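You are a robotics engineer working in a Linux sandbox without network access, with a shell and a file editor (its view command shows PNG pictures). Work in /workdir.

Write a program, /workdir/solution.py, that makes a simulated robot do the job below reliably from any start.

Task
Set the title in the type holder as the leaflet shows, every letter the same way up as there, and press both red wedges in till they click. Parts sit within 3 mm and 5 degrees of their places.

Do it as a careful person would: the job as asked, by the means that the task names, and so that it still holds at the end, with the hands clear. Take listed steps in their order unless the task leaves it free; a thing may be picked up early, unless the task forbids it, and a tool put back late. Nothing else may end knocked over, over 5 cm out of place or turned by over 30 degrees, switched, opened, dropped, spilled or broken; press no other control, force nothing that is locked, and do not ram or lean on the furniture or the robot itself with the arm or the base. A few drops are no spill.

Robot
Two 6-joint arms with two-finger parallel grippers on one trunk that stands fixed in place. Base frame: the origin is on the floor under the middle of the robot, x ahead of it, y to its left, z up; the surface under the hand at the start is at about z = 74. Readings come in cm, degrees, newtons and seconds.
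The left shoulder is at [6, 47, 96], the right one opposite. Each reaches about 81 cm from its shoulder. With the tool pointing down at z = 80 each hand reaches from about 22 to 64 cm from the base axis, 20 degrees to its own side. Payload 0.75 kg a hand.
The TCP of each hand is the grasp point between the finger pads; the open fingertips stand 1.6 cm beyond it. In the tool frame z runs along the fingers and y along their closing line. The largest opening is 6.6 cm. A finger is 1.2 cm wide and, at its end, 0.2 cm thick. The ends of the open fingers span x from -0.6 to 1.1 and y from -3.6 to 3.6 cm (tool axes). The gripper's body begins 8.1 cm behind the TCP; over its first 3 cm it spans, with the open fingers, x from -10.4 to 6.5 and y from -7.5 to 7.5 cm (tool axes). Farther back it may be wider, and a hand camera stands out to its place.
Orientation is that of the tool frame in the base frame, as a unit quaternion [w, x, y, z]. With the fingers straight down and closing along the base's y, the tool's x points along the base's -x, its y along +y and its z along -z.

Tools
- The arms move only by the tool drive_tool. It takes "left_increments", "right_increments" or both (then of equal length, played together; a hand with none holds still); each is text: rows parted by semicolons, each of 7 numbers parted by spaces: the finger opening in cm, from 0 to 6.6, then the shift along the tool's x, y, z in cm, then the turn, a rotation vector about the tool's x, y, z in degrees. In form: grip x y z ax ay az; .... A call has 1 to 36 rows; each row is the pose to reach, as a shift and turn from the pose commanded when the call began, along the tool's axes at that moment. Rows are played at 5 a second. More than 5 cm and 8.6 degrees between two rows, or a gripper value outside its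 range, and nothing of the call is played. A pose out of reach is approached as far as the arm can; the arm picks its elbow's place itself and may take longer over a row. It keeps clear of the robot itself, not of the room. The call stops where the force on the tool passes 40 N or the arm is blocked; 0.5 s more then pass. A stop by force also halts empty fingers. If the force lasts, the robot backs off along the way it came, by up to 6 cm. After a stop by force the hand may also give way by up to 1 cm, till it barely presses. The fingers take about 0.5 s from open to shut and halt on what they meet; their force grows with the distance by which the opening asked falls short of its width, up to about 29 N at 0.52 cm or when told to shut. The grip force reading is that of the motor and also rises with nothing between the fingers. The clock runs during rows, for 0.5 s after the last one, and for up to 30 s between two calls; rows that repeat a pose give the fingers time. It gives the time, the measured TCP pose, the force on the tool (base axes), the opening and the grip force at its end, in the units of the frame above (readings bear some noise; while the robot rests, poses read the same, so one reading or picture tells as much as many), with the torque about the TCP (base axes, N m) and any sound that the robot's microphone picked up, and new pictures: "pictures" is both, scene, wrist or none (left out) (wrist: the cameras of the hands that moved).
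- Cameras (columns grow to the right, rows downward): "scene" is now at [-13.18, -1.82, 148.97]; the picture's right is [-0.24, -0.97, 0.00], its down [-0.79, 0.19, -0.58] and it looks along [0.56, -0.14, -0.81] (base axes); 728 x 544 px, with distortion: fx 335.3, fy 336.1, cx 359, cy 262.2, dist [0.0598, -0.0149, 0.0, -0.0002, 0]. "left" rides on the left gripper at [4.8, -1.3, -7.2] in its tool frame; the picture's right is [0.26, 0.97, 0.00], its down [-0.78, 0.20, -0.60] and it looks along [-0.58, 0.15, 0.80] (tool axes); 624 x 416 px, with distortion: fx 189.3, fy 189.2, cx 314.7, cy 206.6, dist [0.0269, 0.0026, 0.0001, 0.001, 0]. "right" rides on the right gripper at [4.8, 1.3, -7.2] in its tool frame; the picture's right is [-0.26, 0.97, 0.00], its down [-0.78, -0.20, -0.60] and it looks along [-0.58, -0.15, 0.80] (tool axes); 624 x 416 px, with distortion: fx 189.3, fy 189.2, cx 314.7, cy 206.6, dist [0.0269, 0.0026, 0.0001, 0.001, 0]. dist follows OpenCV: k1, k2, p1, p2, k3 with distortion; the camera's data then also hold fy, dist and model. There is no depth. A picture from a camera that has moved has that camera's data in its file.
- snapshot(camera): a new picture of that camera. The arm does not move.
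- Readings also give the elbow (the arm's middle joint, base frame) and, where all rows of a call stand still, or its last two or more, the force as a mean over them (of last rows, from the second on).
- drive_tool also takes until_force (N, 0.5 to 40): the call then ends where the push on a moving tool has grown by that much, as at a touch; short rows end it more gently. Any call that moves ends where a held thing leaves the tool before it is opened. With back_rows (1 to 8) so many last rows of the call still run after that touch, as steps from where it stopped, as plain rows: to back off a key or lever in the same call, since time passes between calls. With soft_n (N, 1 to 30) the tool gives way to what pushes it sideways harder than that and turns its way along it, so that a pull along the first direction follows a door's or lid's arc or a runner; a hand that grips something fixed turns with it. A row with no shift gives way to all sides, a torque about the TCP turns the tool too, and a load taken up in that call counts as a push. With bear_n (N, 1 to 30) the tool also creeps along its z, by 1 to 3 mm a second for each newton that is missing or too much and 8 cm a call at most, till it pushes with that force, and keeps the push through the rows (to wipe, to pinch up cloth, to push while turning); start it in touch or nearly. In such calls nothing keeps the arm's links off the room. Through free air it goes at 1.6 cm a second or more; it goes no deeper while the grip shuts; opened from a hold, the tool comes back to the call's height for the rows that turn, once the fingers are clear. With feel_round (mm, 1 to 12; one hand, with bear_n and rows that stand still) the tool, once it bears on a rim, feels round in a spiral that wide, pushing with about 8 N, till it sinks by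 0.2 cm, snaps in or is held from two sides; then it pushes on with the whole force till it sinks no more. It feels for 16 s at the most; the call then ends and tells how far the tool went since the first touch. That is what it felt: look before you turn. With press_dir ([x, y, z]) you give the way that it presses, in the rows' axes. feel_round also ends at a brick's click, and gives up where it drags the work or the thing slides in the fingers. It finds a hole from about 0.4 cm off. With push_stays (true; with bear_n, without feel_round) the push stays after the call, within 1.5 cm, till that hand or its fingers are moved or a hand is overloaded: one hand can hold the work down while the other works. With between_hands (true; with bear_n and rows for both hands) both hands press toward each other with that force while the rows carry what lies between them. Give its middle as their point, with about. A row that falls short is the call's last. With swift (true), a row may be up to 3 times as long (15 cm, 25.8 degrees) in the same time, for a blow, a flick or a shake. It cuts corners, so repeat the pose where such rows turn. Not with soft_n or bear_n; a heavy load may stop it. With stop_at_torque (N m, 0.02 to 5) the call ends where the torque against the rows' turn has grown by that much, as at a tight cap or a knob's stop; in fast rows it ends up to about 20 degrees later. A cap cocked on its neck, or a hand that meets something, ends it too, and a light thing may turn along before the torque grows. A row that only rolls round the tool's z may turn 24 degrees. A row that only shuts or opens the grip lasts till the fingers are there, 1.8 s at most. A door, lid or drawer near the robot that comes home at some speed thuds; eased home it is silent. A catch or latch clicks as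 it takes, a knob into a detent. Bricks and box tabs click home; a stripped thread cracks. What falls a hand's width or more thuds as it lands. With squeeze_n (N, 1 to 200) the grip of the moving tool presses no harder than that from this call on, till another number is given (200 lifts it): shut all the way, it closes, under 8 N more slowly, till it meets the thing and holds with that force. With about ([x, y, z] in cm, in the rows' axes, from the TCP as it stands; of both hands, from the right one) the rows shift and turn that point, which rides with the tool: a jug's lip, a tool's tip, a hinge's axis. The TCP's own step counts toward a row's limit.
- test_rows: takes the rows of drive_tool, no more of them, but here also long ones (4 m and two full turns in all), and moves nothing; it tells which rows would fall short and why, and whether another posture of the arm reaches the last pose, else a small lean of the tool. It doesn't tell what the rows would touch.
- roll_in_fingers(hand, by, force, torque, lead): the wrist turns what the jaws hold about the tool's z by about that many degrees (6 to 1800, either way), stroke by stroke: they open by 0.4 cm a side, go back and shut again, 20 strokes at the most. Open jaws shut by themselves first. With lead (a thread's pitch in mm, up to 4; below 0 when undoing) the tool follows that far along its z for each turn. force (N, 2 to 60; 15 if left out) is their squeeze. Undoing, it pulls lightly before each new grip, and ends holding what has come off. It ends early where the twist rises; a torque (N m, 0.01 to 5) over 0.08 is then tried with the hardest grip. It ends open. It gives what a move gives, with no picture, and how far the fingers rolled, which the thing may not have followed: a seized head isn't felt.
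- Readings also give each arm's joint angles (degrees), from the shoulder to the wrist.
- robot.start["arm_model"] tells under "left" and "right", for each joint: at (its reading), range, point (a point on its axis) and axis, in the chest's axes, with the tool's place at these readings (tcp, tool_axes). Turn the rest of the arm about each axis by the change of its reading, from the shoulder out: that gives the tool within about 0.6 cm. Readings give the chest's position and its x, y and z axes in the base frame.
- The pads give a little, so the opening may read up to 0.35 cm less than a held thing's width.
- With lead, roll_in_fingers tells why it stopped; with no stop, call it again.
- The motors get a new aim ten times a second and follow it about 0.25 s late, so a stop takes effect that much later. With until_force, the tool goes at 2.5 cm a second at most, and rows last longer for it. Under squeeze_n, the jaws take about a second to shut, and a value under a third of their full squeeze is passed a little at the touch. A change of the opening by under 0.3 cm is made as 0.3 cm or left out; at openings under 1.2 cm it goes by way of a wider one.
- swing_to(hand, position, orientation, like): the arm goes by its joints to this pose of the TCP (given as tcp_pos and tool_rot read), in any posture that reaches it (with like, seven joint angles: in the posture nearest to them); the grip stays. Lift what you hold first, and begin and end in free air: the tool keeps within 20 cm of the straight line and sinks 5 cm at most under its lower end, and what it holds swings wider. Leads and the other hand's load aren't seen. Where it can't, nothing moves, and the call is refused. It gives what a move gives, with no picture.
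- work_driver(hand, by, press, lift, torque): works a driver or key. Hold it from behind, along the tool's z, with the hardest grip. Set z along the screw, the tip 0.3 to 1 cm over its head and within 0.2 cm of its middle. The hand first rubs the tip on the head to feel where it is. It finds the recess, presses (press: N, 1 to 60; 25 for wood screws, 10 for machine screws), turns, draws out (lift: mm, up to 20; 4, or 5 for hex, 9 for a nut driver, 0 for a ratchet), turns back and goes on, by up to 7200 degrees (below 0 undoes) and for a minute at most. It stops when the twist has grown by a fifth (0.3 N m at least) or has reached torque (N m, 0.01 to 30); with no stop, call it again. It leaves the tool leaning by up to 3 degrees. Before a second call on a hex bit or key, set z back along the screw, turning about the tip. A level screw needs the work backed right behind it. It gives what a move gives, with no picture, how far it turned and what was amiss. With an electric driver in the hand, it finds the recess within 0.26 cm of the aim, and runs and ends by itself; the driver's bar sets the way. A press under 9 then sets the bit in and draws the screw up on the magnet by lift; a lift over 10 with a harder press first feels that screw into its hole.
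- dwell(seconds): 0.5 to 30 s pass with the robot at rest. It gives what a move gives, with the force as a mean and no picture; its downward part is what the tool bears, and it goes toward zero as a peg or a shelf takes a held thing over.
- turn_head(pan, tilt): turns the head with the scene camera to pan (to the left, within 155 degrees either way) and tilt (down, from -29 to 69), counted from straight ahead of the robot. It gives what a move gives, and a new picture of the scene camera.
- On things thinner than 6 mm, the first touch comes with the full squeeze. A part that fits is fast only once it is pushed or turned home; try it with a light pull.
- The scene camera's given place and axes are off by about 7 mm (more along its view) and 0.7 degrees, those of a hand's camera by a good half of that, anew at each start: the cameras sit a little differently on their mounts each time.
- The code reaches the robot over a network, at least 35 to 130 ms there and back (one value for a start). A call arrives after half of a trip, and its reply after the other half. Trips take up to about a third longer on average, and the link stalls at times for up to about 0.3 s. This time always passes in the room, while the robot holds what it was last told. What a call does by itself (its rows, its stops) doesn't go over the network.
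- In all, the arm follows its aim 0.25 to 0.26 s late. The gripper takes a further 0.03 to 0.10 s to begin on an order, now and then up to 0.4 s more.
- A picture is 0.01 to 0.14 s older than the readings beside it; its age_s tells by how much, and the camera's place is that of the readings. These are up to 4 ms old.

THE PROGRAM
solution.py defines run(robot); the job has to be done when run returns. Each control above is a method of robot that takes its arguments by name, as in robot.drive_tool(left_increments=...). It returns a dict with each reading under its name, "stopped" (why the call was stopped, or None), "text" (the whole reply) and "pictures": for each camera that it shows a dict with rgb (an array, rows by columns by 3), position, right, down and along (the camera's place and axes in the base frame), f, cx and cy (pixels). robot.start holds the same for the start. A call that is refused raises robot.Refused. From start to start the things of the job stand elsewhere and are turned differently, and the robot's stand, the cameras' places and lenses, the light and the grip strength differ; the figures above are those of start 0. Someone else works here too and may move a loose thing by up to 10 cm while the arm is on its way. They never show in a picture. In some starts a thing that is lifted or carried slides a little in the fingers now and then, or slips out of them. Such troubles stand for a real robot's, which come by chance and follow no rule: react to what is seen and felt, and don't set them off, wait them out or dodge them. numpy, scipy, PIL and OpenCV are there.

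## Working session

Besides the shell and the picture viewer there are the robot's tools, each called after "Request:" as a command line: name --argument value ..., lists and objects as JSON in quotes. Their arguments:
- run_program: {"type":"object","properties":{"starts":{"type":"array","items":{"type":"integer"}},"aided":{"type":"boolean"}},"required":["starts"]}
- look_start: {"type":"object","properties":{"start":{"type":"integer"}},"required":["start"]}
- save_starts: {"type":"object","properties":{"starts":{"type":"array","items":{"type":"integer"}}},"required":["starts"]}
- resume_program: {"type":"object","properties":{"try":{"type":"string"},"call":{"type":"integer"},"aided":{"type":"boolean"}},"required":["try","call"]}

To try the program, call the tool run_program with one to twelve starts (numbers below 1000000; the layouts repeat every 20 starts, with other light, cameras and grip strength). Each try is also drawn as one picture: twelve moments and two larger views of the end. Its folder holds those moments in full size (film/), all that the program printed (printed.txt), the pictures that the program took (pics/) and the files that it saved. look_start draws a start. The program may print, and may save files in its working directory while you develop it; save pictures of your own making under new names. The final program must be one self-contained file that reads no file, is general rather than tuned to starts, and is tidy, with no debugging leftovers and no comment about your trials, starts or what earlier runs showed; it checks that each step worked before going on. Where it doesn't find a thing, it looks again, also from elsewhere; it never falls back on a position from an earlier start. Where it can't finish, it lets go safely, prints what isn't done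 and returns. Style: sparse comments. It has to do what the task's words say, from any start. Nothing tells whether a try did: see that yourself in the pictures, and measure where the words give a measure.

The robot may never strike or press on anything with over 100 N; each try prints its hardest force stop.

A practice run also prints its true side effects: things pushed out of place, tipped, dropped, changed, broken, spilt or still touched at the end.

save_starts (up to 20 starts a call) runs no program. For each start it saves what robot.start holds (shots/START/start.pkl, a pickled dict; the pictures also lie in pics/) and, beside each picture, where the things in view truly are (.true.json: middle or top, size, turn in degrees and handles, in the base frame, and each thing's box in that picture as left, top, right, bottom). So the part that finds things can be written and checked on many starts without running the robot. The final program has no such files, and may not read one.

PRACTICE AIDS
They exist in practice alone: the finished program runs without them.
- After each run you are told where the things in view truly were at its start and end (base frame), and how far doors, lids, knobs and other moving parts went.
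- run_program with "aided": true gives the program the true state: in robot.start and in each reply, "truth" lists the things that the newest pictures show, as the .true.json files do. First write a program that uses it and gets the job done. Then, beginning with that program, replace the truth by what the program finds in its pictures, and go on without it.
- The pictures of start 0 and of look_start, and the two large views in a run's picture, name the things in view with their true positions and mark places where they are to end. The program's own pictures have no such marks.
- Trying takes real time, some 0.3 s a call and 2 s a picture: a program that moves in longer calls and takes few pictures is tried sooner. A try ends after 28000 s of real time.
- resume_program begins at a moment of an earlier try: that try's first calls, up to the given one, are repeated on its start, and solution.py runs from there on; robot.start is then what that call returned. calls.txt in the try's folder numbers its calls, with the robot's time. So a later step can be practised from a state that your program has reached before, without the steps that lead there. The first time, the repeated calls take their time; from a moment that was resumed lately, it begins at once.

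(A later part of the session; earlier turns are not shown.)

```bash
cd /workdir && cat src/d_arm.py src/e_find.py
```

```text
# ---------------------------------------------------------------- arms

class Trouble(Exception):
    """A step did not work."""


class Stopped(Trouble):
    def __init__(self, goal):
        super().__init__('an arm was stopped on its way')
        self.goal = goal


class Dropped(Trouble):
    """The part has left the fingers."""


class Calibration:
    """Kalman filter over the holder's pose and, for each arm, joint offsets, sag and camera mount."""
    PART = {'left': slice(6, 24), 'right': slice(24, 42)}

    def __init__(self):
        arm = [1.0, 1.2, 1.5, 2, 2.5, 3] + [0.01, 0.4, 0.4, 0.4, 0.4, 0.01] + [0.04, 0.04, 0.08, 0.2, 0.2, 0.1]
        self.x = np.zeros(42)
        self.P = spread(1.5, 1.5, 0.5, 0.05, 0.05, 3, *arm, *arm)
        self.origin = np.eye(4)

    def holder(self):
        return self.origin @ twist(self.x[:6])

    def linearise(self, view):
        """The holder as this view should see it, and how that depends on the state."""
        arm = view.arm
        tool, J = arm.chain.forward(view.q + arm.offsets(view.q))
        X = inv(tool @ arm.mount()) @ self.holder()
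        to_tool = np.kron(np.eye(2), tool[:3, :3].T)
        joints = -adjoint(inv(arm.mount() @ X)) @ to_tool @ J
        A = np.eye(6, 42)
        A[:, self.PART[arm.side]] = np.hstack([joints, joints * arm.chain.levers(view.q), -adjoint(inv(X))])
        return X, A, 0.06 ** 2 * joints @ joints.T

    def doubt(self, view):
        _, A, noise = self.linearise(view)
        return A @ self.P @ A.T + 4 * noise + spread(0.08, 0.08, 0.08, 0.2, 0.2, 0.2)

    def learn(self, view, T, info):
        seen, before = inv(view.camera) @ T, self.x.copy()
        blur_of_fit = inv(info + 1e-3 * np.eye(6)) + spread(0.02, 0.02, 0.04, 0.15, 0.15, 0.05)
        self.P[6:, 6:] += np.kron(np.eye(2), spread(*[0.03] * 6, *[0] * 12))
        for _ in range(3):
            X, A, noise = self.linearise(view)
            gain = self.P @ A.T @ inv(A @ self.P @ A.T + noise + blur_of_fit)
            self.x = before + gain @ (untwist(inv(X) @ seen) + A @ (self.x - before))
        self.P -= gain @ A @ self.P
        view.camera, view.tool = view.arm.camera_at(view.q), view.arm.tool_at(view.q)
        return view.camera @ seen


class Arm:
    """Moves the true tool in the holder's frame: the commands make up for joint offsets, droop and friction."""
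    STIFFNESS = np.array([2, 4.3, 4, 0.96, 1.1, 0.25])  # N m a degree

    def __init__(self, robot, side, calibration):
        self.robot, self.side, self.calibration = robot, side, calibration
        self.sign = 1 if side == 'left' else -1
        self.chain = Chain(robot.start, side)
        self.absorb(robot.start)
        self.command = self.reading
        self.grip, self.load, self.clicks, self.gains = min(self.gap, 6.6), None, 0, np.ones(3)
        self.nominal_mount = self.base_mount = inv(self.reading) @ View(robot.start['pictures'][side]).camera
        # Per joint: reading - command = lag . (1, lever, -direction of travel)
        self.lag = np.array([[0, 0, 0.25], [-0.6, 1.05, 0.78], [0.2, 0.3, 0.48],
                             [0, 0.8, 0.16], [0, 0.2, 0.1], [0, 0, 0.3]])
        self.lag_doubt = np.array([spread(0.2, 0.1, 0.15)] * 6)

    def absorb(self, reply):
        self.reply = reply
        w, x, y, z = reply[self.side + '_tool_rot']
        self.reading = pose(reply[self.side + '_tcp_pos'], Rotation.from_quat([x, y, z, w]).as_rotvec(degrees=True))
        self.q = self.chain.inverse(self.reading, np.array(reply[self.side + '_joint angles'])[Chain.JOINTS])
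        self.gap = reply[self.side + '_finger_gap']
        self.force = np.array(reply[self.side + '_ft_force'], float)

    def offsets(self, q):
        x = self.calibration.x[Calibration.PART[self.side]]
        return x[:6] + x[6:12] * self.chain.levers(q)

    def mount(self):
        return self.base_mount @ twist(self.calibration.x[Calibration.PART[self.side]][12:])

    def tool_at(self, q):
        return inv(self.calibration.holder()) @ self.chain.forward(q + self.offsets(q))[0]

    def camera_at(self, q):
        return self.tool_at(q) @ self.mount()

    def tool(self):
        return self.tool_at(self.q)

    def joints_for(self, T, near=None):
        q = self.chain.inverse(self.calibration.holder() @ T, near)
        return q - self.offsets(q)

    def strain(self, T):
        """How awkward a pose is for this arm; infinite out of reach."""
        if not 24 < norm(self.chain.wrist(self.calibration.holder() @ T)) < 60.3:
            return np.inf
        q = self.joints_for(T)
        room = np.minimum(q - self.chain.limits[:, 0], self.chain.limits[:, 1] - q)
        if q[2] < 28 or room.min() < 1 or room[5] < 12 or q[4] < 12 or abs(q[3]) > 100:
            return np.inf
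        return max(0, 7 - room[1]) / 3 + max(0, 30 - q[4]) / 10 + max(0, 35 - room[5]) / 30

    def lag_terms(self, q, direction):
        return np.c_[np.ones(6), self.chain.levers(q), -direction]

    def drive(self, poses, grips, picture=False, **options):
        rows = [' '.join('%.4f' % v for v in (grip, *untwist(inv(self.command) @ T))) for T, grip in zip(poses, grips)]
        if picture:
            options['pictures'] = 'wrist'
        self.absorb(self.robot.drive_tool(**{self.side + '_increments': ';'.join(rows)}, **options))
        self.grip = grips[-1]
        whole = not self.reply['stopped'] and 'out of reach' not in self.reply['text']
        self.command = poses[-1] if whole else self.reading
        heard = [line for line in self.reply['text'].splitlines() if line.startswith('heard')]
        self.clicks += any('snap' in line or 'click' in line for line in heard) - any('pop' in line for line in heard)
        if not whole or heard: say('   !!', self.reply['time_s'], heard, self.reply['stopped'], [l for l in self.reply['text'].split('\n') if 'reach' in l])  # DBG
        if self.load is not None and self.gap < self.load - 0.8:
            raise Dropped('a part slipped out of the fingers')
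        return whole

    def line(self, *goals, speed=3.0):
        """Joint path along straight lines through the goals; speed in cm a row."""
        here, path = self.tool(), [self.q]
        for goal in goals:
            shift, turn = goal[:3, 3] - here[:3, 3], untwist(inv(here) @ goal)[3:]
            for s in ease(max(norm(shift) / speed, norm(turn) / 6.5)):
                path.append(self.joints_for(pose(s * shift) @ here @ pose(turn=s * turn), path[-1]))
            here = goal
        return path[1:]

    def sweep(self, q, goal, speed=3.0):
        """Joint path that turns the joints evenly and changes the tool's height evenly."""
        start, end, path = self.tool_at(q), self.joints_for(goal), []
        for s in ease(max(norm((goal - start)[:3, 3]) / speed, np.abs(end - q).max() / 7)):
            between = q + s * (end - q)
            T = self.tool_at(between)
            T[2, 3] = start[2, 3] + s * (goal[2, 3] - start[2, 3])
            path.append(self.joints_for(T, between))
        return path

    def follow(self, path, grip=None, hold=1, touching=False, picture=False, **options):
        """Plays a joint path. False if it was cut short."""
        grip, before, goal = self.grip if grip is None else grip, self.q, path[-1]
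        directions = np.clip(np.diff([self.q] + path, axis=0) / 0.03, -1, 1)
        directions = [directions[0], *directions, *[directions[-1]] * hold]
        commands = self.evened([self.aim(q, d) for q, d in zip([self.q] + path + [goal] * hold, directions)])
        whole = True
        while commands and whole:
            count = 36 if len(commands) <= 36 else 30
            batch, commands = commands[:count], commands[count:]
            whole = self.drive(batch, [grip] * len(batch), picture and not commands, **options)
        if whole and not touching:
            self.learn_lag(goal, directions[-1], norm(goal - before))
        G = self.tool_at(goal); say('   mv', self.side[0], 't%.0f' % self.reply['time_s'], G[:3, 3], 'err', (self.tool() - G)[:3, 3], '%.1f' % norm(untwist(inv(self.tool()) @ G)[3:]), 'F', self.reply[self.side + '_ft_force'], 'g', self.gap)  # DBG
        return whole

    def move(self, *goals, speed=3.0, **options):
        return self.follow(self.line(*goals, speed=speed), **options)

    def aim(self, q, direction):
        """The command that brings the joints to q when they arrive in this direction."""
        return self.chain.within_limits(q - (self.lag_terms(q, direction) * self.lag).sum(1))

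    def evened(self, commands):
        """Splits rows that are longer than a row may be."""
        rows = [self.command]
        for T in commands:
            last, step = rows[-1], untwist(inv(rows[-1]) @ T)
            n = int(max(norm(step[:3]) / 4.8, norm(step[3:]) / 8.3)) + 1
            rows += [last @ twist(step * i / n) for i in range(1, n + 1)]
        return rows[1:]

    def learn_lag(self, goal, direction, travel):
        for j, terms in enumerate(self.lag_terms(goal, direction)):
            P = self.lag_doubt[j]
            P += spread(0.02 + 0.002 * min(travel, 60), 0, 0.01)
            if abs(direction[j]) == 1:
                gain = P @ terms / (terms @ P @ terms + 0.05 ** 2)
                self.lag[j] += gain * np.clip(self.q[j] - goal[j], -0.6, 0.6)
                P -= np.outer(gain, terms @ P)

    def nudged(self, command, shift):
        """The command with the wrist, which has little friction, turned for the level part of a shift.

        Also returns the height that is still to be made up by the arm.
        """
        length = self.chain.hand_length
        rest, x, y = np.linalg.solve(np.c_[UP, self.tool()[:3, :2]], shift)
        turn = np.degrees(np.clip([-y, x, 0], -0.9, 0.9) / (length + 2))
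        return command @ pose((0, 0, -length), turn) @ pose((0, 0, length)), rest

    def glide(self, *commands, rows=2):
        poses = [self.command]
        for command in commands:
            command = self.chain.within_limits(self.chain.inverse(command, self.q))
            last, step = poses[-1], untwist(inv(poses[-1]) @ command)
            poses += [last @ twist(step * (i + 1) / rows) for i in range(rows)]
        poses = self.evened(poses[1:] + poses[-1:])
        return self.drive(poses, [self.grip] * len(poses))

    def creep(self, shift):
        """Carries a descent on by a small shift; True if something holds the hand up."""
        here = self.tool()
        command, rest = self.nudged(self.command, shift)
        self.glide(lifted(command, min(rest, 0)), rows=int(norm(shift) / 0.35) + 1)
        say('   creep', shift, 'err', (self.tool() - here)[:3, 3] - shift, 'F', self.force)  # DBG
        return (self.tool() - here)[2, 3] - shift[2] > 0.2 and self.force[2] > 2.7

    def wiggle(self, middle, sway):
        self.glide(*(self.nudged(self.command, middle + s * sway)[0] for s in (1, -1, 0)), rows=3)

    def bear_down(self, newtons, shift):
        """Adds to a straight downward push, while the wrist makes a small level shift."""
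        torques = np.degrees(self.chain.forward(self.q)[1][2]) / 100 * -newtons
        before, after = (self.chain.forward(self.q + step)[0] for step in (0, torques / self.STIFFNESS))
        return self.glide(self.nudged(after @ inv(before) @ self.command, shift)[0])

    def relax(self, grip, **options):
        """Takes the push out of the joints, then sets the fingers."""
        rows, self.load = self.evened([self.aim(self.q, np.zeros(6))] * 2), None
        return self.drive(rows + rows[-1:] * 2, [self.grip] * len(rows) + [grip] * 2, **options)

    def swing(self, T):
        q = self.joints_for(T)
        self.command = self.chain.forward(q)[0]
        x, y, z, w = Rotation.from_matrix(self.command[:3, :3]).as_quat().tolist()
        self.absorb(self.robot.swing_to(hand=self.side, position=self.command[:3, 3].tolist(),
                                        orientation=[w, x, y, z], like=np.insert(q, 2, 0).tolist()))

    def fingers(self, grip, rows=2, **options):
        return self.drive([self.command] * rows, [grip] * rows, **options)

    def look(self):
        if self.side not in (self.reply.get('pictures') or {}):
            self.absorb(self.robot.snapshot(camera=self.side))
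        view = View(self.reply['pictures'][self.side], self.gains)
        view.arm, view.q, view.gap, view.whole = self, self.q, self.gap, view.free
        view.camera, view.tool = self.camera_at(self.q), self.tool()
        pieces = both_fingers([FINGER[0], np.vstack([FINGER[0][4:], FINGER[1], FINGER_ROOT])], self.gap)
        view.tag = getattr(self, 'tag', ''); SHOTS.append(dict(side=self.side, reply=self.reply, q=self.q, camera=view.camera, tool=view.tool, gains=self.gains, mount=self.mount(), holder=self.calibration.holder(), tag=getattr(self, 'tag', '')))  # DBG
        return view.without([apply(view.tool, piece) for piece in pieces])


def finger_outline(view):
    """Sub-pixel points where the dark fingers stand against a light background."""
    grey = view.img.mean(2)
    light = np.percentile(grey[280:400, 290:335], 80)
    dark = np.median(grey[view.free < view.whole])
    blobs = ndimage.label(grey < (light + dark) / 2)[0]
    mask = np.isin(blobs, blobs[-20][blobs[-20] > 0]).astype(np.uint8)
    contours = cv2.findContours(mask, cv2.RETR_EXTERNAL, cv2.CHAIN_APPROX_NONE)[0]
    if not contours:
        return np.zeros((0, 2))
    points = np.vstack(contours)[:, 0]
    normals = np.stack([cv2.Sobel(blur(grey, 1), -1, *d)[points[:, 1], points[:, 0]] for d in ((1, 0), (0, 1))], 1)
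    normals /= norm(normals, axis=1, keepdims=True) + 1e-9
    across = points[:, None] + np.arange(-3, 3.1, 0.25)[:, None] * normals[:, None]
    profile = ndimage.map_coordinates(grey, across.T[::-1], order=1, mode='nearest').T
    inside, outside = profile[:, :2].mean(1), profile[:, -2:].mean(1)
    shift = 3.125 - 0.25 * (profile - inside[:, None]).sum(1) / (outside - inside + 1e-6)
    u, v = (points - view.K[:2, 2]).T
    near_tips = (np.abs(u) < 90) & (v < 30)
    good = (outside > 0.85 * light) & (np.abs(shift) < 1.5) & (np.abs(u) < 250) & (v < 180)
    return (points + shift[:, None] * normals)[good & (near_tips | (np.arange(len(u)) % 6 == 0))]


def calibrate_mount(arm):
    """Finds where the camera sits on the hand from the outline of the fingers at three openings."""
    shots = []
    for grip in (6.6, 4.2, 2.5):
        arm.fingers(grip, picture=True)
        view = arm.look()
        shots.append((view, finger_outline(view)))
    if min(len(points) for _, points in shots) < 60:
        return False

    def misfit(x):
        rows = []
        for view, points in shots:
            distances = []
            for piece in both_fingers(FINGER, view.gap):
                hull = view.outline(inv(arm.nominal_mount @ twist(x)), piece)
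                normals = (np.roll(hull, -1, 0) - hull)[:, ::-1] * [1, -1]
                normals /= norm(normals, axis=1, keepdims=True) + 1e-9
                distances.append((points @ normals.T - (hull * normals).sum(1)).max(1))
            rows.append(np.min(distances, 0))
        return np.concatenate(rows)

    x, trust = np.zeros(6), inv(spread(*[0.15] * 6))
    for scale in np.repeat([10, 3, 1, 0.5], 6):
        rest = misfit(x)
        J = np.stack([(misfit(x + d) - rest) / 0.005 for d in 0.005 * np.eye(6)], 1)
        weighted = J.T / (1 + (rest / scale) ** 2)
        x -= np.linalg.solve(weighted @ J + trust, weighted @ rest + trust @ x)
    agreeing = np.mean(np.abs(misfit(x)) < 0.6)
    say('mount', arm.side, x, '%.2f' % agreeing, len(rest))  # DBG
    if agreeing > 0.55:
        arm.base_mount = arm.nominal_mount @ twist(x)
    return agreeing > 0.55


# ---------------------------------------------------------------- finding things

def seek_holder(view, near, reach, turns):
    """Best match of the holder's top view around a guess: (score, pose)."""
    step, half = 0.25, np.array([11.5, 10.5])
    x, y = np.meshgrid(*(np.arange(-round(h / step), round(h / step) + 1) * step for h in half), indexing='ij')
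    template = np.zeros((*x.shape, 2), np.float32)
    template[(x > 4.7) & (np.abs(y) < 0.8)] = -0.9, 0.8
    template[(np.abs(x) < 4.76) & (np.abs(y) < 9)] = -0.6, -0.9
    template[(np.abs(np.abs(x) - ROW_X) < ROW_HALF) & (np.abs(y) < END)] = -0.85, -0.9
    cut = int(5 / step)
    template, best = blur(template, 0.8)[cut:], (-1, near)
    for turn in turns:
        plane = near @ flat(0, 0, 1.6, turn)
        img, seen = view.rectify(plane, half + reach, step)
        score = correlate(tone(img)[cut:], seen[cut:], template)
        i, j = np.unravel_index(score.argmax(), score.shape)
        if score[i, j] > best[0]:
            best = score[i, j], plane @ pose((i * step - reach, j * step - reach, -1.6))
    return best


def first_sight(view):
    """The holder's pose in a view whose camera is known only roughly, as fit() gives it."""
    guess, fits = seek_holder(view, np.eye(4), 3.5, range(-8, 9, 2))[1], []
    steps = np.diag([0, 0, 1.2, 5, 5, 0])[1:5]
    for step in [*steps, *-steps[1:]]:
        T = seek_holder(view, guess @ twist(step), 1.5, [0])[1]
        fits.append(fit([view], HOLDER, T, spread(2, 2, 3, 15, 15, 8), levels=(2,)))
    return fit([view], HOLDER, max(fits, key=lambda f: f.match).pose, spread(2, 2, 2, 12, 12, 8), rounds=15)


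def top_templates(kinds):
    """Top views of the kinds at every turn on a 0.1 cm grid, as masks and zero-mean unit patterns."""
    def paint(polygons, turn):
        canvas = np.zeros((4 * 39, 4 * 39), np.uint8)
        for polygon in polygons:
            points = polygon[:, :2] @ flat(0, 0, 0, turn)[:2, :2].T * 40 + 77.5
            cv2.fillPoly(canvas, [np.round(points[:, ::-1]).astype(np.int32)], 1)
        return cv2.resize(canvas.astype(np.float32), (39, 39), interpolation=cv2.INTER_AREA)

    names, masks, patterns = [], [], []
    for kind in kinds:
        half = np.array(HEAD if kind == 'wedge' else (DEPTH, WIDTH[kind])) / 2
        shape, window = (glyph(kind), half + 0.03) if kind in LETTERS else ([slab(*half, 0)], half + 0.45)
        for turn in range(0, 180 if kind in SYMMETRIC else 360, 10):
            mask = paint([slab(*np.maximum(window, [0, 1]), 0)], turn).ravel()
            pattern = blur(paint(shape, turn), 0.8).ravel()
            pattern -= pattern @ mask / mask.sum()
            names.append((kind, turn))
            masks.append(mask)
            patterns.append(mask * pattern / np.sqrt(mask @ pattern ** 2))
    return names, np.array(masks), np.array(patterns)


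TEMPLATES = {kinds[0]: top_templates(kinds) for kinds in (LETTERS, ['spacer'], ['wedge'])}


def cue_for(family, img, seen):
    """The picture that tells this family of parts best, and a map of where one may be."""
    r, g, b = np.moveaxis(np.log(img + 8), -1, 0)
    feature = {'spacer': b - r + 0.3 * g, 'wedge': 1.5 * r - g - 0.2 * b}.get(family, g)
    feature = np.where(seen > 0, feature, np.median(feature[seen > 0])).astype(np.float32)
    if family in LETTERS:
        strokes = cv2.morphologyEx(feature, cv2.MORPH_TOPHAT, cv2.getStructuringElement(cv2.MORPH_ELLIPSE, (8, 8)))
        return feature + 2 * (g - b), blur(strokes, 6.5)[..., 0] / 0.11
    blob = (blur(feature, 4) - blur(feature, 16))[..., 0]
    return feature, blob / 0.1 if family == 'spacer' else blob / 0.2 * (blur(r - g, 3)[..., 0] > 0.55)


def refine(views, kind, starts, sigmas, axes=None):
    """The part that explains the pictures best, fitted from several poses.

    The sigmas hold along and about the given axes, or else level ones through the part's middle.
    """
    fits = [fit(views, FACES[kind], T, doubt_in(T, pose(Part(kind, T).middle) if axes is None else axes, *sigmas))
            for T in starts]
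    best = max(fits, key=lambda f: f.gain)
    return Part(kind, best.pose, best.match, best.gain)


def among(view, parts, middle):
    return with_scenery(view, [(HOLDER, np.eye(4))] + [(FACES[p.kind], p.pose) for p in parts if p.apart(middle) < 12], middle)


def grounds(view, x, y):
    """The heights at which something may stand at a spot: a galley is browner than the table."""
    img, seen = view.rectify(pose((x, y, 0.4)), (2.2, 2.2), 0.2)
    seen[4:-4, 4:-4] = 0
    brown = ((tone(img)[..., 1] > 0.7) * seen).sum() / (seen.sum() + 1)
    return [0] * int(brown < 0.65) + [GALLEY[2]] * int(brown > 0.25)


def identify(view, kind, top, yaw):
    """Fits a part whose top shows at a point; tries the turns and stances that look alike from above."""
    eye, starts = view.camera[:3, 3], []
    ways = [(STANCES[0], turn, 0) for turn in (range(0, 180, 20) if kind == 'O' else [0])]
    if kind not in LETTERS:
        ways += itertools.product(STANCES[1:4:2], range(0, 360, 90), [0])
    if kind == 'wedge':
        ways += itertools.product(STANCES[1:2], (0, 180), (-0.65, 0.9))
    for z, (stance, turn, along) in itertools.product(grounds(view, *top[:2]), ways):
        height = z + np.ptp(apply(stance, BOX[kind])[:, 2])
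        x, y, _ = eye + (top - eye) * (height - eye[2]) / (top[2] - eye[2])
        starts.append(resting(kind, stance, x, y, z, yaw + turn) @ pose(along * UP))
    return refine([view], kind, starts, (1, 1, 0.25, 1, 1, 40))


def find_parts(view, centre, reach, allowed):
    """Upright parts on the table or the galleys within reach of a point."""
    parts, base = [], np.mean(grounds(view, *centre[:2])) if reach < 8 else 0.4
    for family, (names, masks, patterns) in TEMPLATES.items():
        plane = pose((*centre[:2], base + HEIGHT[family]))
        img, seen = view.rectify(plane, (reach + 2.6, reach + 2.6), 0.1)
        if seen.sum() < 500:
            continue
        feature, cue = cue_for(family, img, seen)
        peaks = (cue > 1) & (cue == ndimage.maximum_filter(cue, 19)) & (ndimage.uniform_filter(seen, 21) > 0.93)
        peaks = np.argwhere(peaks[25:-25, 25:-25]) + 25
        for i, j in sorted(peaks, key=lambda p: -cue[p[0], p[1]])[:14]:
            windows = np.lib.stride_tricks.sliding_window_view(feature[i - 25:i + 26, j - 25:j + 26], (39, 39))
            windows = windows.reshape(169, -1) - feature[i, j]
            variance = windows ** 2 @ masks.T - (windows @ masks.T) ** 2 / masks.sum(1)
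            scores = windows @ patterns.T / np.sqrt(variance + 0.002 * masks.sum(1))
            shift, best = np.unravel_index(scores.argmax(), scores.shape)
            kind, turn = names[best]
            top = plane[:3, 3] + np.r_[np.add((i, j), divmod(shift, 13)) - 6 - len(seen) // 2, 0] * 0.1
            if scores.max() < 0.6 or not allowed(*top[:2]):
                continue
            part = identify(view, kind, top, turn)
            if part.upright and part.gain > 190 and part.score > max(0.5, 1.3 - scores.max()):
                top, yaw = apply(part.pose, HEIGHT[kind] * UP), yaw_of(part.pose)
                yaw = (yaw + 45) % 180 - 45 if kind in SYMMETRIC else yaw
                parts.append(Part(kind, flat(*top - HEIGHT[kind] * UP, yaw), (part.score + scores.max()) / 2, part.gain, True))
    parts.sort(key=lambda p: -p.score)
    return [p for n, p in enumerate(parts) if all(p.apart(other.middle) > 1.2 for other in parts[:n])]


def coloured(view, kind):
    """Where a view shows the colour of a kind of part."""
    r, g, b = np.moveaxis(np.log(blur(view.img, 1) + 8), -1, 0)
    if kind == 'spacer':
        return (r - b < 0.11) & (g > 3.9)
    return (r - g > 0.55) & (g - b < 0.13) if kind == 'wedge' else (g - b > 0.33) & (2 * g - b - r > 0.1)


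def stray_patches(view, kind, known):
    """Points where something of the kind's colour lies that is not a known part, the likeliest first."""
    holder = [np.vstack([slab(4.76, 9, 0), slab(4.49, 7.5, RIM)])] * (kind == 'spacer')
    marked = view.without([part.corners for part in known] + holder, 3)
    marked.img = np.float32(coloured(view, kind) * marked.free)
    plane = pose((*view.camera[:2, 3], 1.8))
    share = blur(marked.rectify(plane, (18, 18), 0.25)[0], 3)[..., 0]
    peaks = np.argwhere((share > 0.3) & (share == ndimage.maximum_filter(share, 11)))
    return [apply(plane, (*peak * 0.25 - 18, 0)) for peak in sorted(peaks, key=lambda p: -share[p[0], p[1]])]


def depth_in(points, parts):
    """How deep points lie in the holder, the table or the parts."""
    depths = [holder_height(*points[:, :2].T) - points[:, 2]]
    for part in parts:
        local = apply(inv(part.pose), points)
        depths.append(np.minimum(local - BOX[part.kind].min(0), BOX[part.kind].max(0) - local).min(1))
    return np.max(depths, 0)


def odd_spots(views, kind, spot, known):
    """Places near a spot where the views agree on a colour that the scenery does not explain."""
    grid = np.mgrid[-4:4.1:0.25, -4:4.1:0.25, 0.6:4.4:0.25] + np.r_[spot[:2], 0][:, None, None, None]
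    points, votes, count = grid.reshape(3, -1).T, 0, 1
    for view in views:
        change = blur((view.img - view.backdrop) / (view.backdrop.mean(2, keepdims=True) + 20), 1)
        odd = coloured(view, kind) & ((change.mean(2) > 0.1) | (view.behind == 0) if kind == 'spacer' else norm(change, axis=2) > 0.2)
        u, v = view.project(apply(inv(view.camera), points)).T
        odd, free = (ndimage.map_coordinates(blur(np.float32(a), 8)[..., 0], [v, u], order=0) for a in (odd * view.free, view.free))
        votes, count = votes + odd, count + free
    votes = (votes / count * (depth_in(points, known) < -0.4)).reshape(grid.shape[1:])
    peaks = np.flatnonzero((votes > max(0.08, 0.6 * votes.max())) & (votes == ndimage.maximum_filter(votes, 7)))
    odd_spots.dbg = votes.max()  # DBG
    return points[sorted(peaks, key=lambda i: -votes.flat[i])[:3]]


CUBE_TURNS = [pose(turn=turn) for turn in Rotation.create_group('O').as_rotvec(degrees=True)]


def find_fallen(views, kind, spot, known, hints=()):
    """The part near a spot, however it lies, from several views; None if nothing there looks like it."""
    views = [among(view, known, np.r_[spot[:2], 2]) for view in views]
    middles, centred = [*odd_spots(views, kind, spot, known), *hints], pose(-HEIGHT[kind] / 2 * UP)
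    find_fallen.dbg = [middles, odd_spots.dbg]  # DBG
    if not middles:
        return None
    doubt = doubt_in(centred, np.eye(4), 2, 2, 2, 60, 60, 60)
    core = np.array(list(itertools.product(*np.linspace(BOX[kind].min(0) + 0.35, BOX[kind].max(0) - 0.35, 4).T)))

    def best(starts, faces, levels, rounds):
        fits = [fit(views, faces, T @ centred, doubt, levels, rounds) for T in starts]
        fits.sort(key=lambda f: 2 * abs(f.gain) * np.mean(depth_in(apply(f.pose, core), known) > 0) - f.gain)
        find_fallen.dbg.append(np.array([(f.match, f.gain / 1000) for f in fits[:2]]).ravel())  # DBG
        return [f.pose @ inv(centred) for f in fits], fits[0]

    turns = [flat(0, 0, 0, yaw) @ pose(turn=tilt) @ stance for stance in STANCES[:4:2] + STANCES[3:4]
             for tilt in ((0, 0, 0), (35, 0, 0), (0, 35, 0)) for yaw in range(0, 360 if any(tilt) else 180, 30)]
    middles = [pose(middle - drop * UP) for middle in middles for drop in (0, 0.8)]
    blocks = best([middle @ turn for middle in middles for turn in turns], BLOCK[kind], (3,), 4)[0]
    block = best(blocks[:12], BLOCK[kind], (2,), 10)[0][0]
    poses = [block @ turn for turn in CUBE_TURNS] + [middle @ flat(0, 0, 0, yaw) for middle in middles for yaw in range(0, 360, 30)]
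    poses = best(poses, FACES[kind], (2,), 6)[0]
    (T, *_), found = best(poses[:6], FACES[kind], (2, 1), 8)
    if kind == 'spacer' and T[2, 2] < 0:
        T = T @ STANCES[5]
    return Part(kind, T @ centred, found.match, found.gain) if found.gain > (400 if found.match > 0.4 else 1500) else None
```

```bash
cd /workdir && cat src/f_table.py; sed -n 1,330p src/g_job.py
```

```text
class Table:
    """What the head camera shows round the holder: the galleys, and how high the hand has to stay."""
    STEP, HALF, TALL = 0.5, np.array([36, 56]), 8.7

    def __init__(self, view):
        self.galleys = self.seek_galleys(view)
        img, seen = view.rectify(np.eye(4), self.HALF, self.STEP)
        self.x, self.y = x, y = np.meshgrid(*(np.arange(-h, h + 0.1, self.STEP) for h in self.HALF), indexing='ij')
        shades = blur(tone(img), 0.7)
        edges = np.hypot(cv2.Sobel(shades, -1, 1, 0), cv2.Sobel(shades, -1, 0, 1)).max(2) / 8 > 0.07
        self.off_holder = np.minimum(np.maximum(np.abs(x) - 4.8, np.abs(y) - 9), np.hypot(x - x.clip(0, 11), y) - 1)
        self.off_galleys = np.min([self.outside(g, x, y) for g in self.galleys] + [x * 0 + 99], 0)
        near_parts = np.min([self.outside(g, x - dx, y) for g in self.galleys for dx in (0, 2.5)] + [x * 0 + 99], 0)
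        foreign = (edges | (seen == 0)) & (self.off_holder > 2.8) & (near_parts > 2)
        self.off_foreign = ndimage.distance_transform_edt(~foreign) * self.STEP
        backdrop = np.where(foreign & (x > 13), x, 99).min(0)
        self.floor = np.max([np.where(self.off_holder < 2, 3, np.where(self.off_galleys < 2.5, 2, 1.2)),
                             self.TALL * (self.off_foreign < 2), 4 * (x + 1 - ndimage.minimum_filter1d(backdrop, 7))], 0)

    @staticmethod
    def outside(galley, x, y):
        u, v = np.tensordot(galley[:2, :2].T, [x - galley[0, 3], y - galley[1, 3]], 1)
        return np.maximum(np.abs(u) - GALLEY[0], np.abs(v) - GALLEY[1])

    def seek_galleys(self, view):
        template = np.zeros((51, 33, 2), np.float32)
        template[4:-4, 4:-4] = -1, 0.5
        found, plane = [], pose((0, 0, GALLEY[2]))
        for turn in range(-90, 90, 4):
            img, seen = view.rectify(plane @ flat(0, 0, 0, turn), (48, 48), self.STEP)
            score = correlate(tone(img), seen, blur(template, 0.7))
            for i, j in np.argwhere((score > 0.6) & (score == ndimage.maximum_filter(score, 15))):
                shift = (np.array([i, j]) + [25, 16]) * self.STEP - 48
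                found.append((score[i, j], flat(0, 0, 0, turn) @ pose((*shift, 0))))
        galleys = []
        for _, T in sorted(found, key=lambda f: -f[0]):
            if 12 < norm(T[:2, 3]) < 40 and all(norm((T - g)[:2, 3]) > 11 for g in galleys):
                galleys.append(T)
                say('galley', '%.2f' % _, T[:2, 3], '%.0f' % yaw_of(T))  # DBG
        return galleys[:2]

    def at(self, layer, x, y):
        return ndimage.map_coordinates(layer, (np.array([x, y]).reshape(2, -1) + self.HALF[:, None]) / self.STEP,
                                       order=0, mode='nearest')

    def within(self, x, y):
        """Whether a spot is clear of things that do not belong to the job."""
        return self.at(self.off_foreign, x, y)[0] > 1 or self.at(self.off_galleys, x, y)[0] < 0

    def intrusion(self, tool, gap):
        """The share of the fingers that reaches in among foreign things."""
        points = apply(tool, np.vstack(both_fingers([FINGER[0][[2, 3, 7, 9]]], gap)))
        return np.mean((self.at(self.off_foreign, *points[:, :2].T) < 1.5) & (points[:, 2] < self.TALL))

    def settle(self, part):
        """A part that lies about flat beside the holder is brought to the height of the table or its galley."""
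        off = self.at(self.off_galleys, *part.middle[:2])[0]
        middle = np.ptp(apply(part.stance, BOX[part.kind])[:, 2]) / 2
        rise = min((z + middle - part.middle[2] for z in [0] * int(off > -1.5) + [GALLEY[2]] * int(off < 1.5)), key=abs)
        if part.on_holder() or abs(rise) > 0.7 or tilt_of(part.pose @ inv(part.stance)) > 14:
            return part
        return Part(part.kind, lifted(part.pose, rise), part.score, part.gain)

    def headroom(self, tool, parts):
        """How far the gripper's body stays above what it must not touch."""
        points = apply(tool, HAND)
        floor = self.at(self.floor, *points[:, :2].T)
        if parts:
            tops = np.array([(*part.middle[:2], part.corners[:, 2].max() + 0.8) for part in parts])
            floor = np.maximum(floor, ((norm(points[:, None, :2] - tops[:, :2], axis=2) < 4) * tops[:, 2]).max(1))
        return (points[:, 2] - floor).min()


# ---------------------------------------------------------------- planning

# As on the leaflet: each row from right to left, the row by the handle first.
ROWS = ((ROW_X, ('P', 'O', 'C', 'K', 'E', 'T', 'wedge')),
        (-ROW_X, ('spacer', 'M', 'E', 'M', 'O', 'spacer', 'wedge')))


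class Slot:
    def __init__(self, kind, x, y, before):
        self.kind, self.before, self.part, self.lookout = kind, before, None, None
        self.pose = pose((x, y, FLOOR))

    def entry(self):
        """Where the part goes down into the row: a little clear of its neighbour."""
        x, y, z = self.pose[:3, 3]
        if self.before and self.before.part:
            y += self.before.part.middle[1] - self.before.pose[1, 3]
        return pose((x, min(y + 0.45, END - WIDTH[self.kind] / 2 + 0.05), z))

    def holds(self, part):
        x, y, z = np.abs(part.pose - self.pose)[:3, 3]
        heading = abs(part.pose[0, 0]) if self.kind in SYMMETRIC else part.pose[0, 0]
        return part.upright and heading > 0.99 and x < 0.3 and z < 0.4 and y < (0.5 if self.pose[1, 3] > 3 else 0.9)


class Grasp:
    """The tool's pose in the frame of a part that rests in a stance. At yaw 90 or -90 it closes across the row."""
    BLADE = np.vstack([FINGER[0][:4] * (1 - s) + FINGER[0][[4, 8, 7, 9]] * s for s in (0, 0.15, 0.3)])

    def __init__(self, arm, kind, stance, yaw, lean, rise):
        self.arm, self.kind, self.lean = arm, kind, lean
        self.name = arm.side[0], yaw, lean, rise  # DBG
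        corners, closing = apply(stance, BOX[kind]), flat(0, 0, 0, yaw)[:3, 1]
        spot = apply(stance, {'wedge': 2.1, 'spacer': 1.35}.get(kind, 1.5) * UP)
        spot += closing * (closing @ (corners.mean(0) - spot))
        spot[2] = min(max(spot[2], corners[:, 2].min() + 0.75) + rise, corners[:, 2].max() - 0.45)
        self.axis = np.abs(closing @ stance[:3, :3]).argmax()
        self.span = (*(HEAD if kind == 'wedge' else (DEPTH, WIDTH[kind])), HEIGHT[kind])[self.axis]
        self.opening = self.span + 1.3
        self.pivot = inv(stance) @ flat(*spot, yaw)
        self.tool = self.pivot @ hand_pose((-0.004 * lean, 0, 0), 0, lean) @ pose(-TIP)
        self.blades = apply(self.tool, np.vstack(both_fingers([self.BLADE], self.opening)))
        self.penalty = abs(lean - 28) / 25 + (self.axis > 0) + 4 * rise

    def __repr__(self): return '<%s %s>' % (self.kind, self.name)  # DBG

    def hover(self, T):
        """The shift that takes the fingertips clear of a part at pose T."""
        top = apply(inv(self.pivot), BOX[self.kind])[:, 2].max()
        return (T @ self.pivot)[:3, 2] * (top + 2.2)


def effort(A, B):
    step = untwist(inv(A) @ B)
    return norm(step[:3]) / 50 + norm(step[3:]) / 200


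class Planner:
    """Chooses the next leg for a part: into its slot, or to a stop on the table where it is turned or handed over."""

    def __init__(self, job, slot, part):
        self.table, self.arms, self.failed, self.slot, self.part = job.table, job.arms, job.failed, slot, part
        self.others = [p for p in job.parts() if p is not part]
        room = np.min([self.table.off_holder, self.table.off_galleys, self.table.off_foreign]
                      + [np.hypot(self.table.x - p.middle[0], self.table.y - p.middle[1]) - 2 for p in self.others], 0)
        self.spots = []
        for x, y in ((-11, 0), (-12, 5), (-12, -5), (-16, 0)):
            merit = np.minimum(room, 5) - 0.3 * np.hypot(self.table.x - x, self.table.y - y)
            self.spots.append([layer.flat[merit.argmax()] for layer in (self.table.x, self.table.y)])

    def grasps(self, stance):
        rises = (0, 0.5) if self.part.on_holder() and not self.part.upright else (0,)
        return [Grasp(arm, self.part.kind, stance, yaw, lean, rise) for arm in self.arms for yaw in (-90, 90, 0, 180)
                for lean in (42, 35, 30, 24, 15, 3, -10, -20, -30, -48) for rise in rises]

    def stops(self, stance):
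        return [resting(self.part.kind, stance, x, y, 0, yaw) for x, y in self.spots for yaw in range(-180, 180, 30)]

    def cost(self, grasp, T):
        """How hard it is to hold the part at pose T with this grasp; infinite if it cannot be done."""
        tool = T @ grasp.tool
        if tool[2, 2] > -0.55 or abs(tool[2, 1]) > 0.7:
            return np.inf
        strain = grasp.arm.strain(tool)
        if np.isinf(strain) or self.table.headroom(tool, self.others) < 0:
            return np.inf
        points = apply(T, grasp.blades)
        if (points[:, 2] < holder_height(*points[:, :2].T) + 0.05).any():
            return np.inf
        for part in self.others:
            if part.apart(T[:3, 3]) < 8:
                local = apply(inv(part.pose), points)
                if np.all((local > BOX[part.kind].min(0) - 0.2) & (local < BOX[part.kind].max(0) + 0.2), 1).any():
                    return np.inf
        low = max(0, 4.9 - apply(tool, HAND)[:, 2].min())
        misses = sum(max(0, 3 - 20 * effort(tool, failed)) for failed in self.failed)
        risk = 0.7 * low + 3 * abs(tool[2, 1]) + 8 * self.table.intrusion(tool, grasp.opening) + misses
        return max(strain, grasp.arm.strain(lifted(tool, 4))) + risk

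    def settings(self):
        """The ways to hold an upright part in its slot: (cost, grasp, pose)."""
        slot, ways = self.slot, []
        for grasp in self.grasps(STANCES[0]):
            for turn in (0,) if slot.kind in LETTERS else (0, 180):
                if grasp.axis == 0 and 10 < grasp.lean < 40:
                    entry, home = (T @ flat(0, 0, 0, turn) for T in (slot.entry(), slot.pose))
                    cost = max(self.cost(grasp, entry), self.cost(grasp, home))
                    if slot.kind == 'wedge':
                        cost += grasp.arm.strain(lifted(home @ grasp.tool, -3))
                    ways.append((cost + 2 * grasp.penalty, grasp, entry))
        return [way for way in ways if way[0] < np.inf]

    def turnings(self):
        """The ways to put a toppled part down a quarter turn nearer to upright."""
        stance, settings, ways = self.part.stance, self.settings(), []
        stops = [T for better in STANCES if round(better[2, 2] - stance[2, 2]) == 1 for T in self.stops(better)]
        onward = [min(self.least(settings, T), 8) if T[2, 2] > 0.5 else 0 for T in stops]
        for grasp in self.grasps(stance):
            costs = [self.cost(grasp, T) + rest for T, rest in zip(stops, onward)]
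            ways.append((min(costs), grasp, stops[np.argmin(costs)]))
        return [way for way in ways if way[0] < np.inf]

    def least(self, ways, T):
        return min([cost + self.cost(grasp, T) for cost, grasp, _ in ways] + [np.inf])

    def leg(self):
        """(cost, part, grasp, pose to bring it to). Only a part that is sure goes straight into its slot."""
        part, standing = self.part, self.part.stance[2, 2] > 0.5
        ways = self.settings() if standing else self.turnings()
        legs = [(cost + self.cost(grasp, part.pose) + effort(part.pose, T), grasp, T)
                for cost, grasp, T in ways if part.sure or not standing]
        if min([leg[0] for leg in legs] + [np.inf]) > min([way[0] for way in ways] + [np.inf]) + 4:
            stops = self.stops(part.stance)
            onward = [self.least(ways, T) for T in stops]
            for grasp in self.grasps(part.stance):
                cost = self.cost(grasp, part.pose) + grasp.penalty + 3
                legs += [(cost + rest + self.cost(grasp, T) + effort(part.pose, T), grasp, T)
                         for T, rest in zip(stops, onward) if cost + rest < np.inf]
        cost, grasp, T = min([(np.inf, None, None)] + legs, key=lambda leg: leg[0])
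        return cost + 5 * max(0, 0.75 - part.score), part, grasp, T


# ---------------------------------------------------------------- the job

TABLE_Z, CARRY = 74.0, 5.2


class Job:
    def __init__(self, robot):
        self.robot, self.calibration = robot, Calibration()
        self.arms = [Arm(robot, side, self.calibration) for side in ('right', 'left')]
        self.slots, self.loose, self.failed = [], [], []
        self.table = self.active = self.grasp = self.in_hand = self.as_taken = None
        self.last_at, self.disturbed = np.zeros(3), False
        for x, kinds in ROWS:
            for i, kind in enumerate(kinds):
                y = -END + sum(WIDTH[k] for k in kinds[:i]) + WIDTH[kind] / 2
                self.slots.append(Slot(kind, x, y, self.slots[-1] if i else None))

    def placed(self):
        return [slot.part for slot in self.slots if slot.part]

    def parts(self):
        return self.loose + self.placed()

    def missing(self, kind):
        return sum(slot.kind == kind for slot in self.slots) - sum(part.kind == kind for part in self.parts())

    # ------------------------------------------------------------ getting ready

    def prepare(self):
        for arm in self.arms:
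            arm.move(hand_pose((32, 24 * arm.sign, 99), 0, 0), touching=True)
            arm.swing(hand_pose((32, 24 * arm.sign, 99), 0, 0))
            for where, yaw, lean in (((44, 22, 100), 0, -75), ((44, 28, 102), 15, -85), ((38, 10, 92), 0, 10)):
                arm.move(hand_pose(np.multiply(where, (1, arm.sign, 1)), yaw * arm.sign, lean))
                if calibrate_mount(arm):
                    break
            arm.move(hand_pose((31, 45 * arm.sign, 99), 20 * arm.sign, 0), grip=6.6)
        self.find_holder()
        for arm in self.arms:
            self.calibrate(arm)
            for galley in self.table.galleys:
                if galley[1, 3] * arm.sign > 0:
                    for along in (-6, 0, 7):
                        self.survey(apply(galley, (along, 0, 0)), arm)

    def find_holder(self):
        for pan, tilt in ((0, 50), (20, 55), (-20, 55), (0, 40)):
            view = View(self.robot.turn_head(pan=pan, tilt=tilt)['pictures']['scene'])
            guess = seek_holder(view, flat(45, 0, TABLE_Z, 0), 28, range(-180, 180, 10))[1]
            score, guess = seek_holder(view, guess, 2, range(-6, 7, 2))
            T, _, match, _ = fit([view], HOLDER, guess, spread(2, 2, 0.3, 1, 1, 8), levels=(1,))
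            say('holder', '%.2f %.2f' % (score, match), T[:3, 3], '%.1f' % yaw_of(T))  # DBG
            if score > 0.6 and match > 0.5:
                self.calibration.origin = flat(*T[:2, 3], TABLE_Z, yaw_of(T))
                view.camera = inv(self.calibration.origin) @ view.camera
                self.table = Table(view)
                SHOTS.append(dict(side='scene', reply={'pictures': {'scene': self.robot.snapshot(camera='scene')['pictures']['scene']}}, camera=view.camera, tag='scene'))  # DBG
                return
        raise Trouble('the type holder is not in sight')

    def calibrate(self, arm):
        """Learns the arm's errors from four looks at the holder that agree."""
        good, before = 0, copy.deepcopy(vars(self.calibration))
        arm.tag = 'calibrate'  # DBG
        stations = ((-3, 9, 13, 90, 30), (-4, 5, 10, 60, 30), (-3, 6, 9, 115, 30), (-7, 7, 9, 90, 10),
                    (-5, 7, 12, 75, 25), (-2, 6, 11, 90, 33), (-6, 4, 12, 100, 20))
        for least, (x, y, z, yaw, lean) in itertools.product((0.5, 0.42, 0.33), stations):
            view = self.look_from(arm, hand_pose((x, arm.sign * y, z), arm.sign * yaw, lean))
            if good and self.locate_holder(view, least) is not None:
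                good += 1
            else:
                vars(self.calibration).update(copy.deepcopy(before))
                view.camera = arm.camera_at(view.q)
                T, info, match, _ = first_sight(view)
                say('first look', '%.2f' % match, untwist(T))  # DBG
                good = int(match > least)
                if good:
                    self.calibration.learn(view, T, info)
            if good == 4:
                img, seen = view.rectify(pose(RIM * UP), (0.5, 6), 0.25)
                grey = np.median(img[seen > 0], 0)
                arm.gains = grey.mean() / grey
                return
        raise Trouble('the %s hand cannot make out the holder' % arm.side)

    # ------------------------------------------------------------ looking

    def locate_holder(self, view, least=0.3, held=()):
        """Updates the calibration; returns where this view shows the holder, or None."""
        doubt = self.calibration.doubt(view)
        clear = view.without([part.corners for part in (*self.parts(), *held)], 3)
        T, info, match, _ = fit([clear], HOLDER, np.eye(4), 2 * doubt)
        jump = untwist(T)
        say('  holder', jump, '%.2f' % match, '%.1f' % (jump @ inv(doubt) @ jump))  # DBG
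        if match < least or jump @ inv(doubt) @ jump > 30:
            return None
        return self.calibration.learn(view, T, info)

    def align(self, view, held=()):
        """Shifts the view so that it shows the holder exactly in its place."""
        holder = self.locate_holder(view, held=held)
        if holder is not None:
            view.camera, view.slack = inv(holder) @ view.camera, min(view.slack, 0.07)
        return view

    def note_parts(self, view, centre, reach):
        """Brings the list of loose parts up to date with those that the view shows upright."""
        found = find_parts(view, centre, reach, lambda x, y: (abs(x) > 5.2 or abs(y) > 9.5) and self.table.within(x, y))
        for part in found:
            part.score -= 0.3 * part.apart(view.camera[:3, 3]) / view.camera[2, 3]
            old = [p for p in self.loose if p.apart(part.middle) < 1.5]
            if not old or part.score > old[0].score - 0.05:
                self.loose = [p for p in self.loose if p not in old] + [part]
            twins = [p for p in self.loose if p.kind == part.kind and p not in found]
            if twins and self.missing(part.kind) < 0:
                self.loose.remove(min(twins, key=lambda p: p.apart(part.middle)))
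        say('  seen', found)  # DBG
        return found

    def arms_for(self, spot):
        first = self.active if self.active and abs(spot[1]) < 6 else self.arms[int(spot[1] > 0)]
        return sorted(self.arms, key=lambda arm: arm is not first)

    def can_look(self, arm, T):
        return arm.strain(T) < 2 and self.table.headroom(T, self.parts()) > 1 and not self.table.intrusion(T, 6.6)

    def survey(self, spot, arm):
        """Looks down on a spot and notes the parts round it."""
        arm.tag = 'survey'  # DBG
        for back in (0, 3, 6, 10):
            for yaw, lean in ((90, 25), (120, 25), (60, 10)):
                T = hand_pose((spot[0] - back, spot[1] + 4 * arm.sign, 11), yaw * arm.sign, lean)
                if self.can_look(arm, T):
                    view = self.look_from(arm, T)
                    self.note_parts(view, view.camera[:3, 3], 13)
                    return view

    def circle(self, spot):
        """Slanting views of a spot from several sides."""
        def stations(arm):
            found = {}
            for yaw in range(-180, 180, 15):
                for distance, lean in itertools.product((16, 21), (0, 12, -10, 24)):
                    T = hand_pose((0, 0, 0), yaw, lean)
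                    camera = T @ arm.mount()
                    T[:3, 3] = np.r_[spot[:2], 1.5] - camera[:3, 3] - distance * camera[:3, 2]
                    if yaw not in found and self.can_look(arm, T):
                        found[yaw] = T
            return list(found.values())

        arm, poses = max(((arm, stations(arm)) for arm in self.arms_for(spot)), key=lambda a: min(len(a[1]), 14))
        poses.sort(key=lambda T: arm.joints_for(T)[5])
        arm.tag = 'circle'  # DBG
        chosen = sorted({round(s * (len(poses) - 1)) for s in (0.05, 0.35, 0.65, 0.95)}) if poses else []
        views = [self.look_from(arm, poses[i]) for i in chosen]
        for view in views:
            view.slack = 0.35
            if norm(spot[:2]) < 10:
                self.align(view)
        return views

    def inspect(self, kind, spot, hints=()):
        """Looks a spot over for a part in any position."""
        views = self.circle(spot)
        part = find_fallen(views, kind, spot, self.parts(), hints) if views else None
        say('  INSPECT', kind, spot[:2], part, find_fallen.dbg[-1])  # DBG
        for s, v in zip(SHOTS[-len(views):], views): s.update(camera=v.camera, slack=v.slack, tag='circle ' + kind, spot=spot, known=[(p.kind, p.pose) for p in self.parts()])  # DBG
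        return part and self.table.settle(part)

    def search(self, kind, near):
        """Looks for a part that is not on the list, first round where it was last."""
        spots = sorted(itertools.product((-16, -6, 4, 12), range(-30, 31, 10)), key=lambda spot: norm(spot - near[:2]))
        missing, tried, unlikely = self.missing(kind), [], []

        def follow(leads):
            for lead in leads:
                if self.missing(kind) >= missing and all(norm((lead - other)[:2]) > 3 for other in tried):
                    tried.append(lead)
                    self.loose += filter(None, [self.inspect(kind, lead)])
            return self.missing(kind) < missing

        for spot in [near] + spots:
            view = self.survey(spot, self.arms_for(spot)[0])
            leads = [] if view is None else stray_patches(view, kind, self.parts())
            unlikely += [lead for lead in leads if norm(lead - near) < 20]
            leads = [lead for lead in leads if self.table.within(*lead[:2])][:2]
            if follow(sorted(leads, key=lambda lead: norm(lead - near)) + [near]):
                return
```

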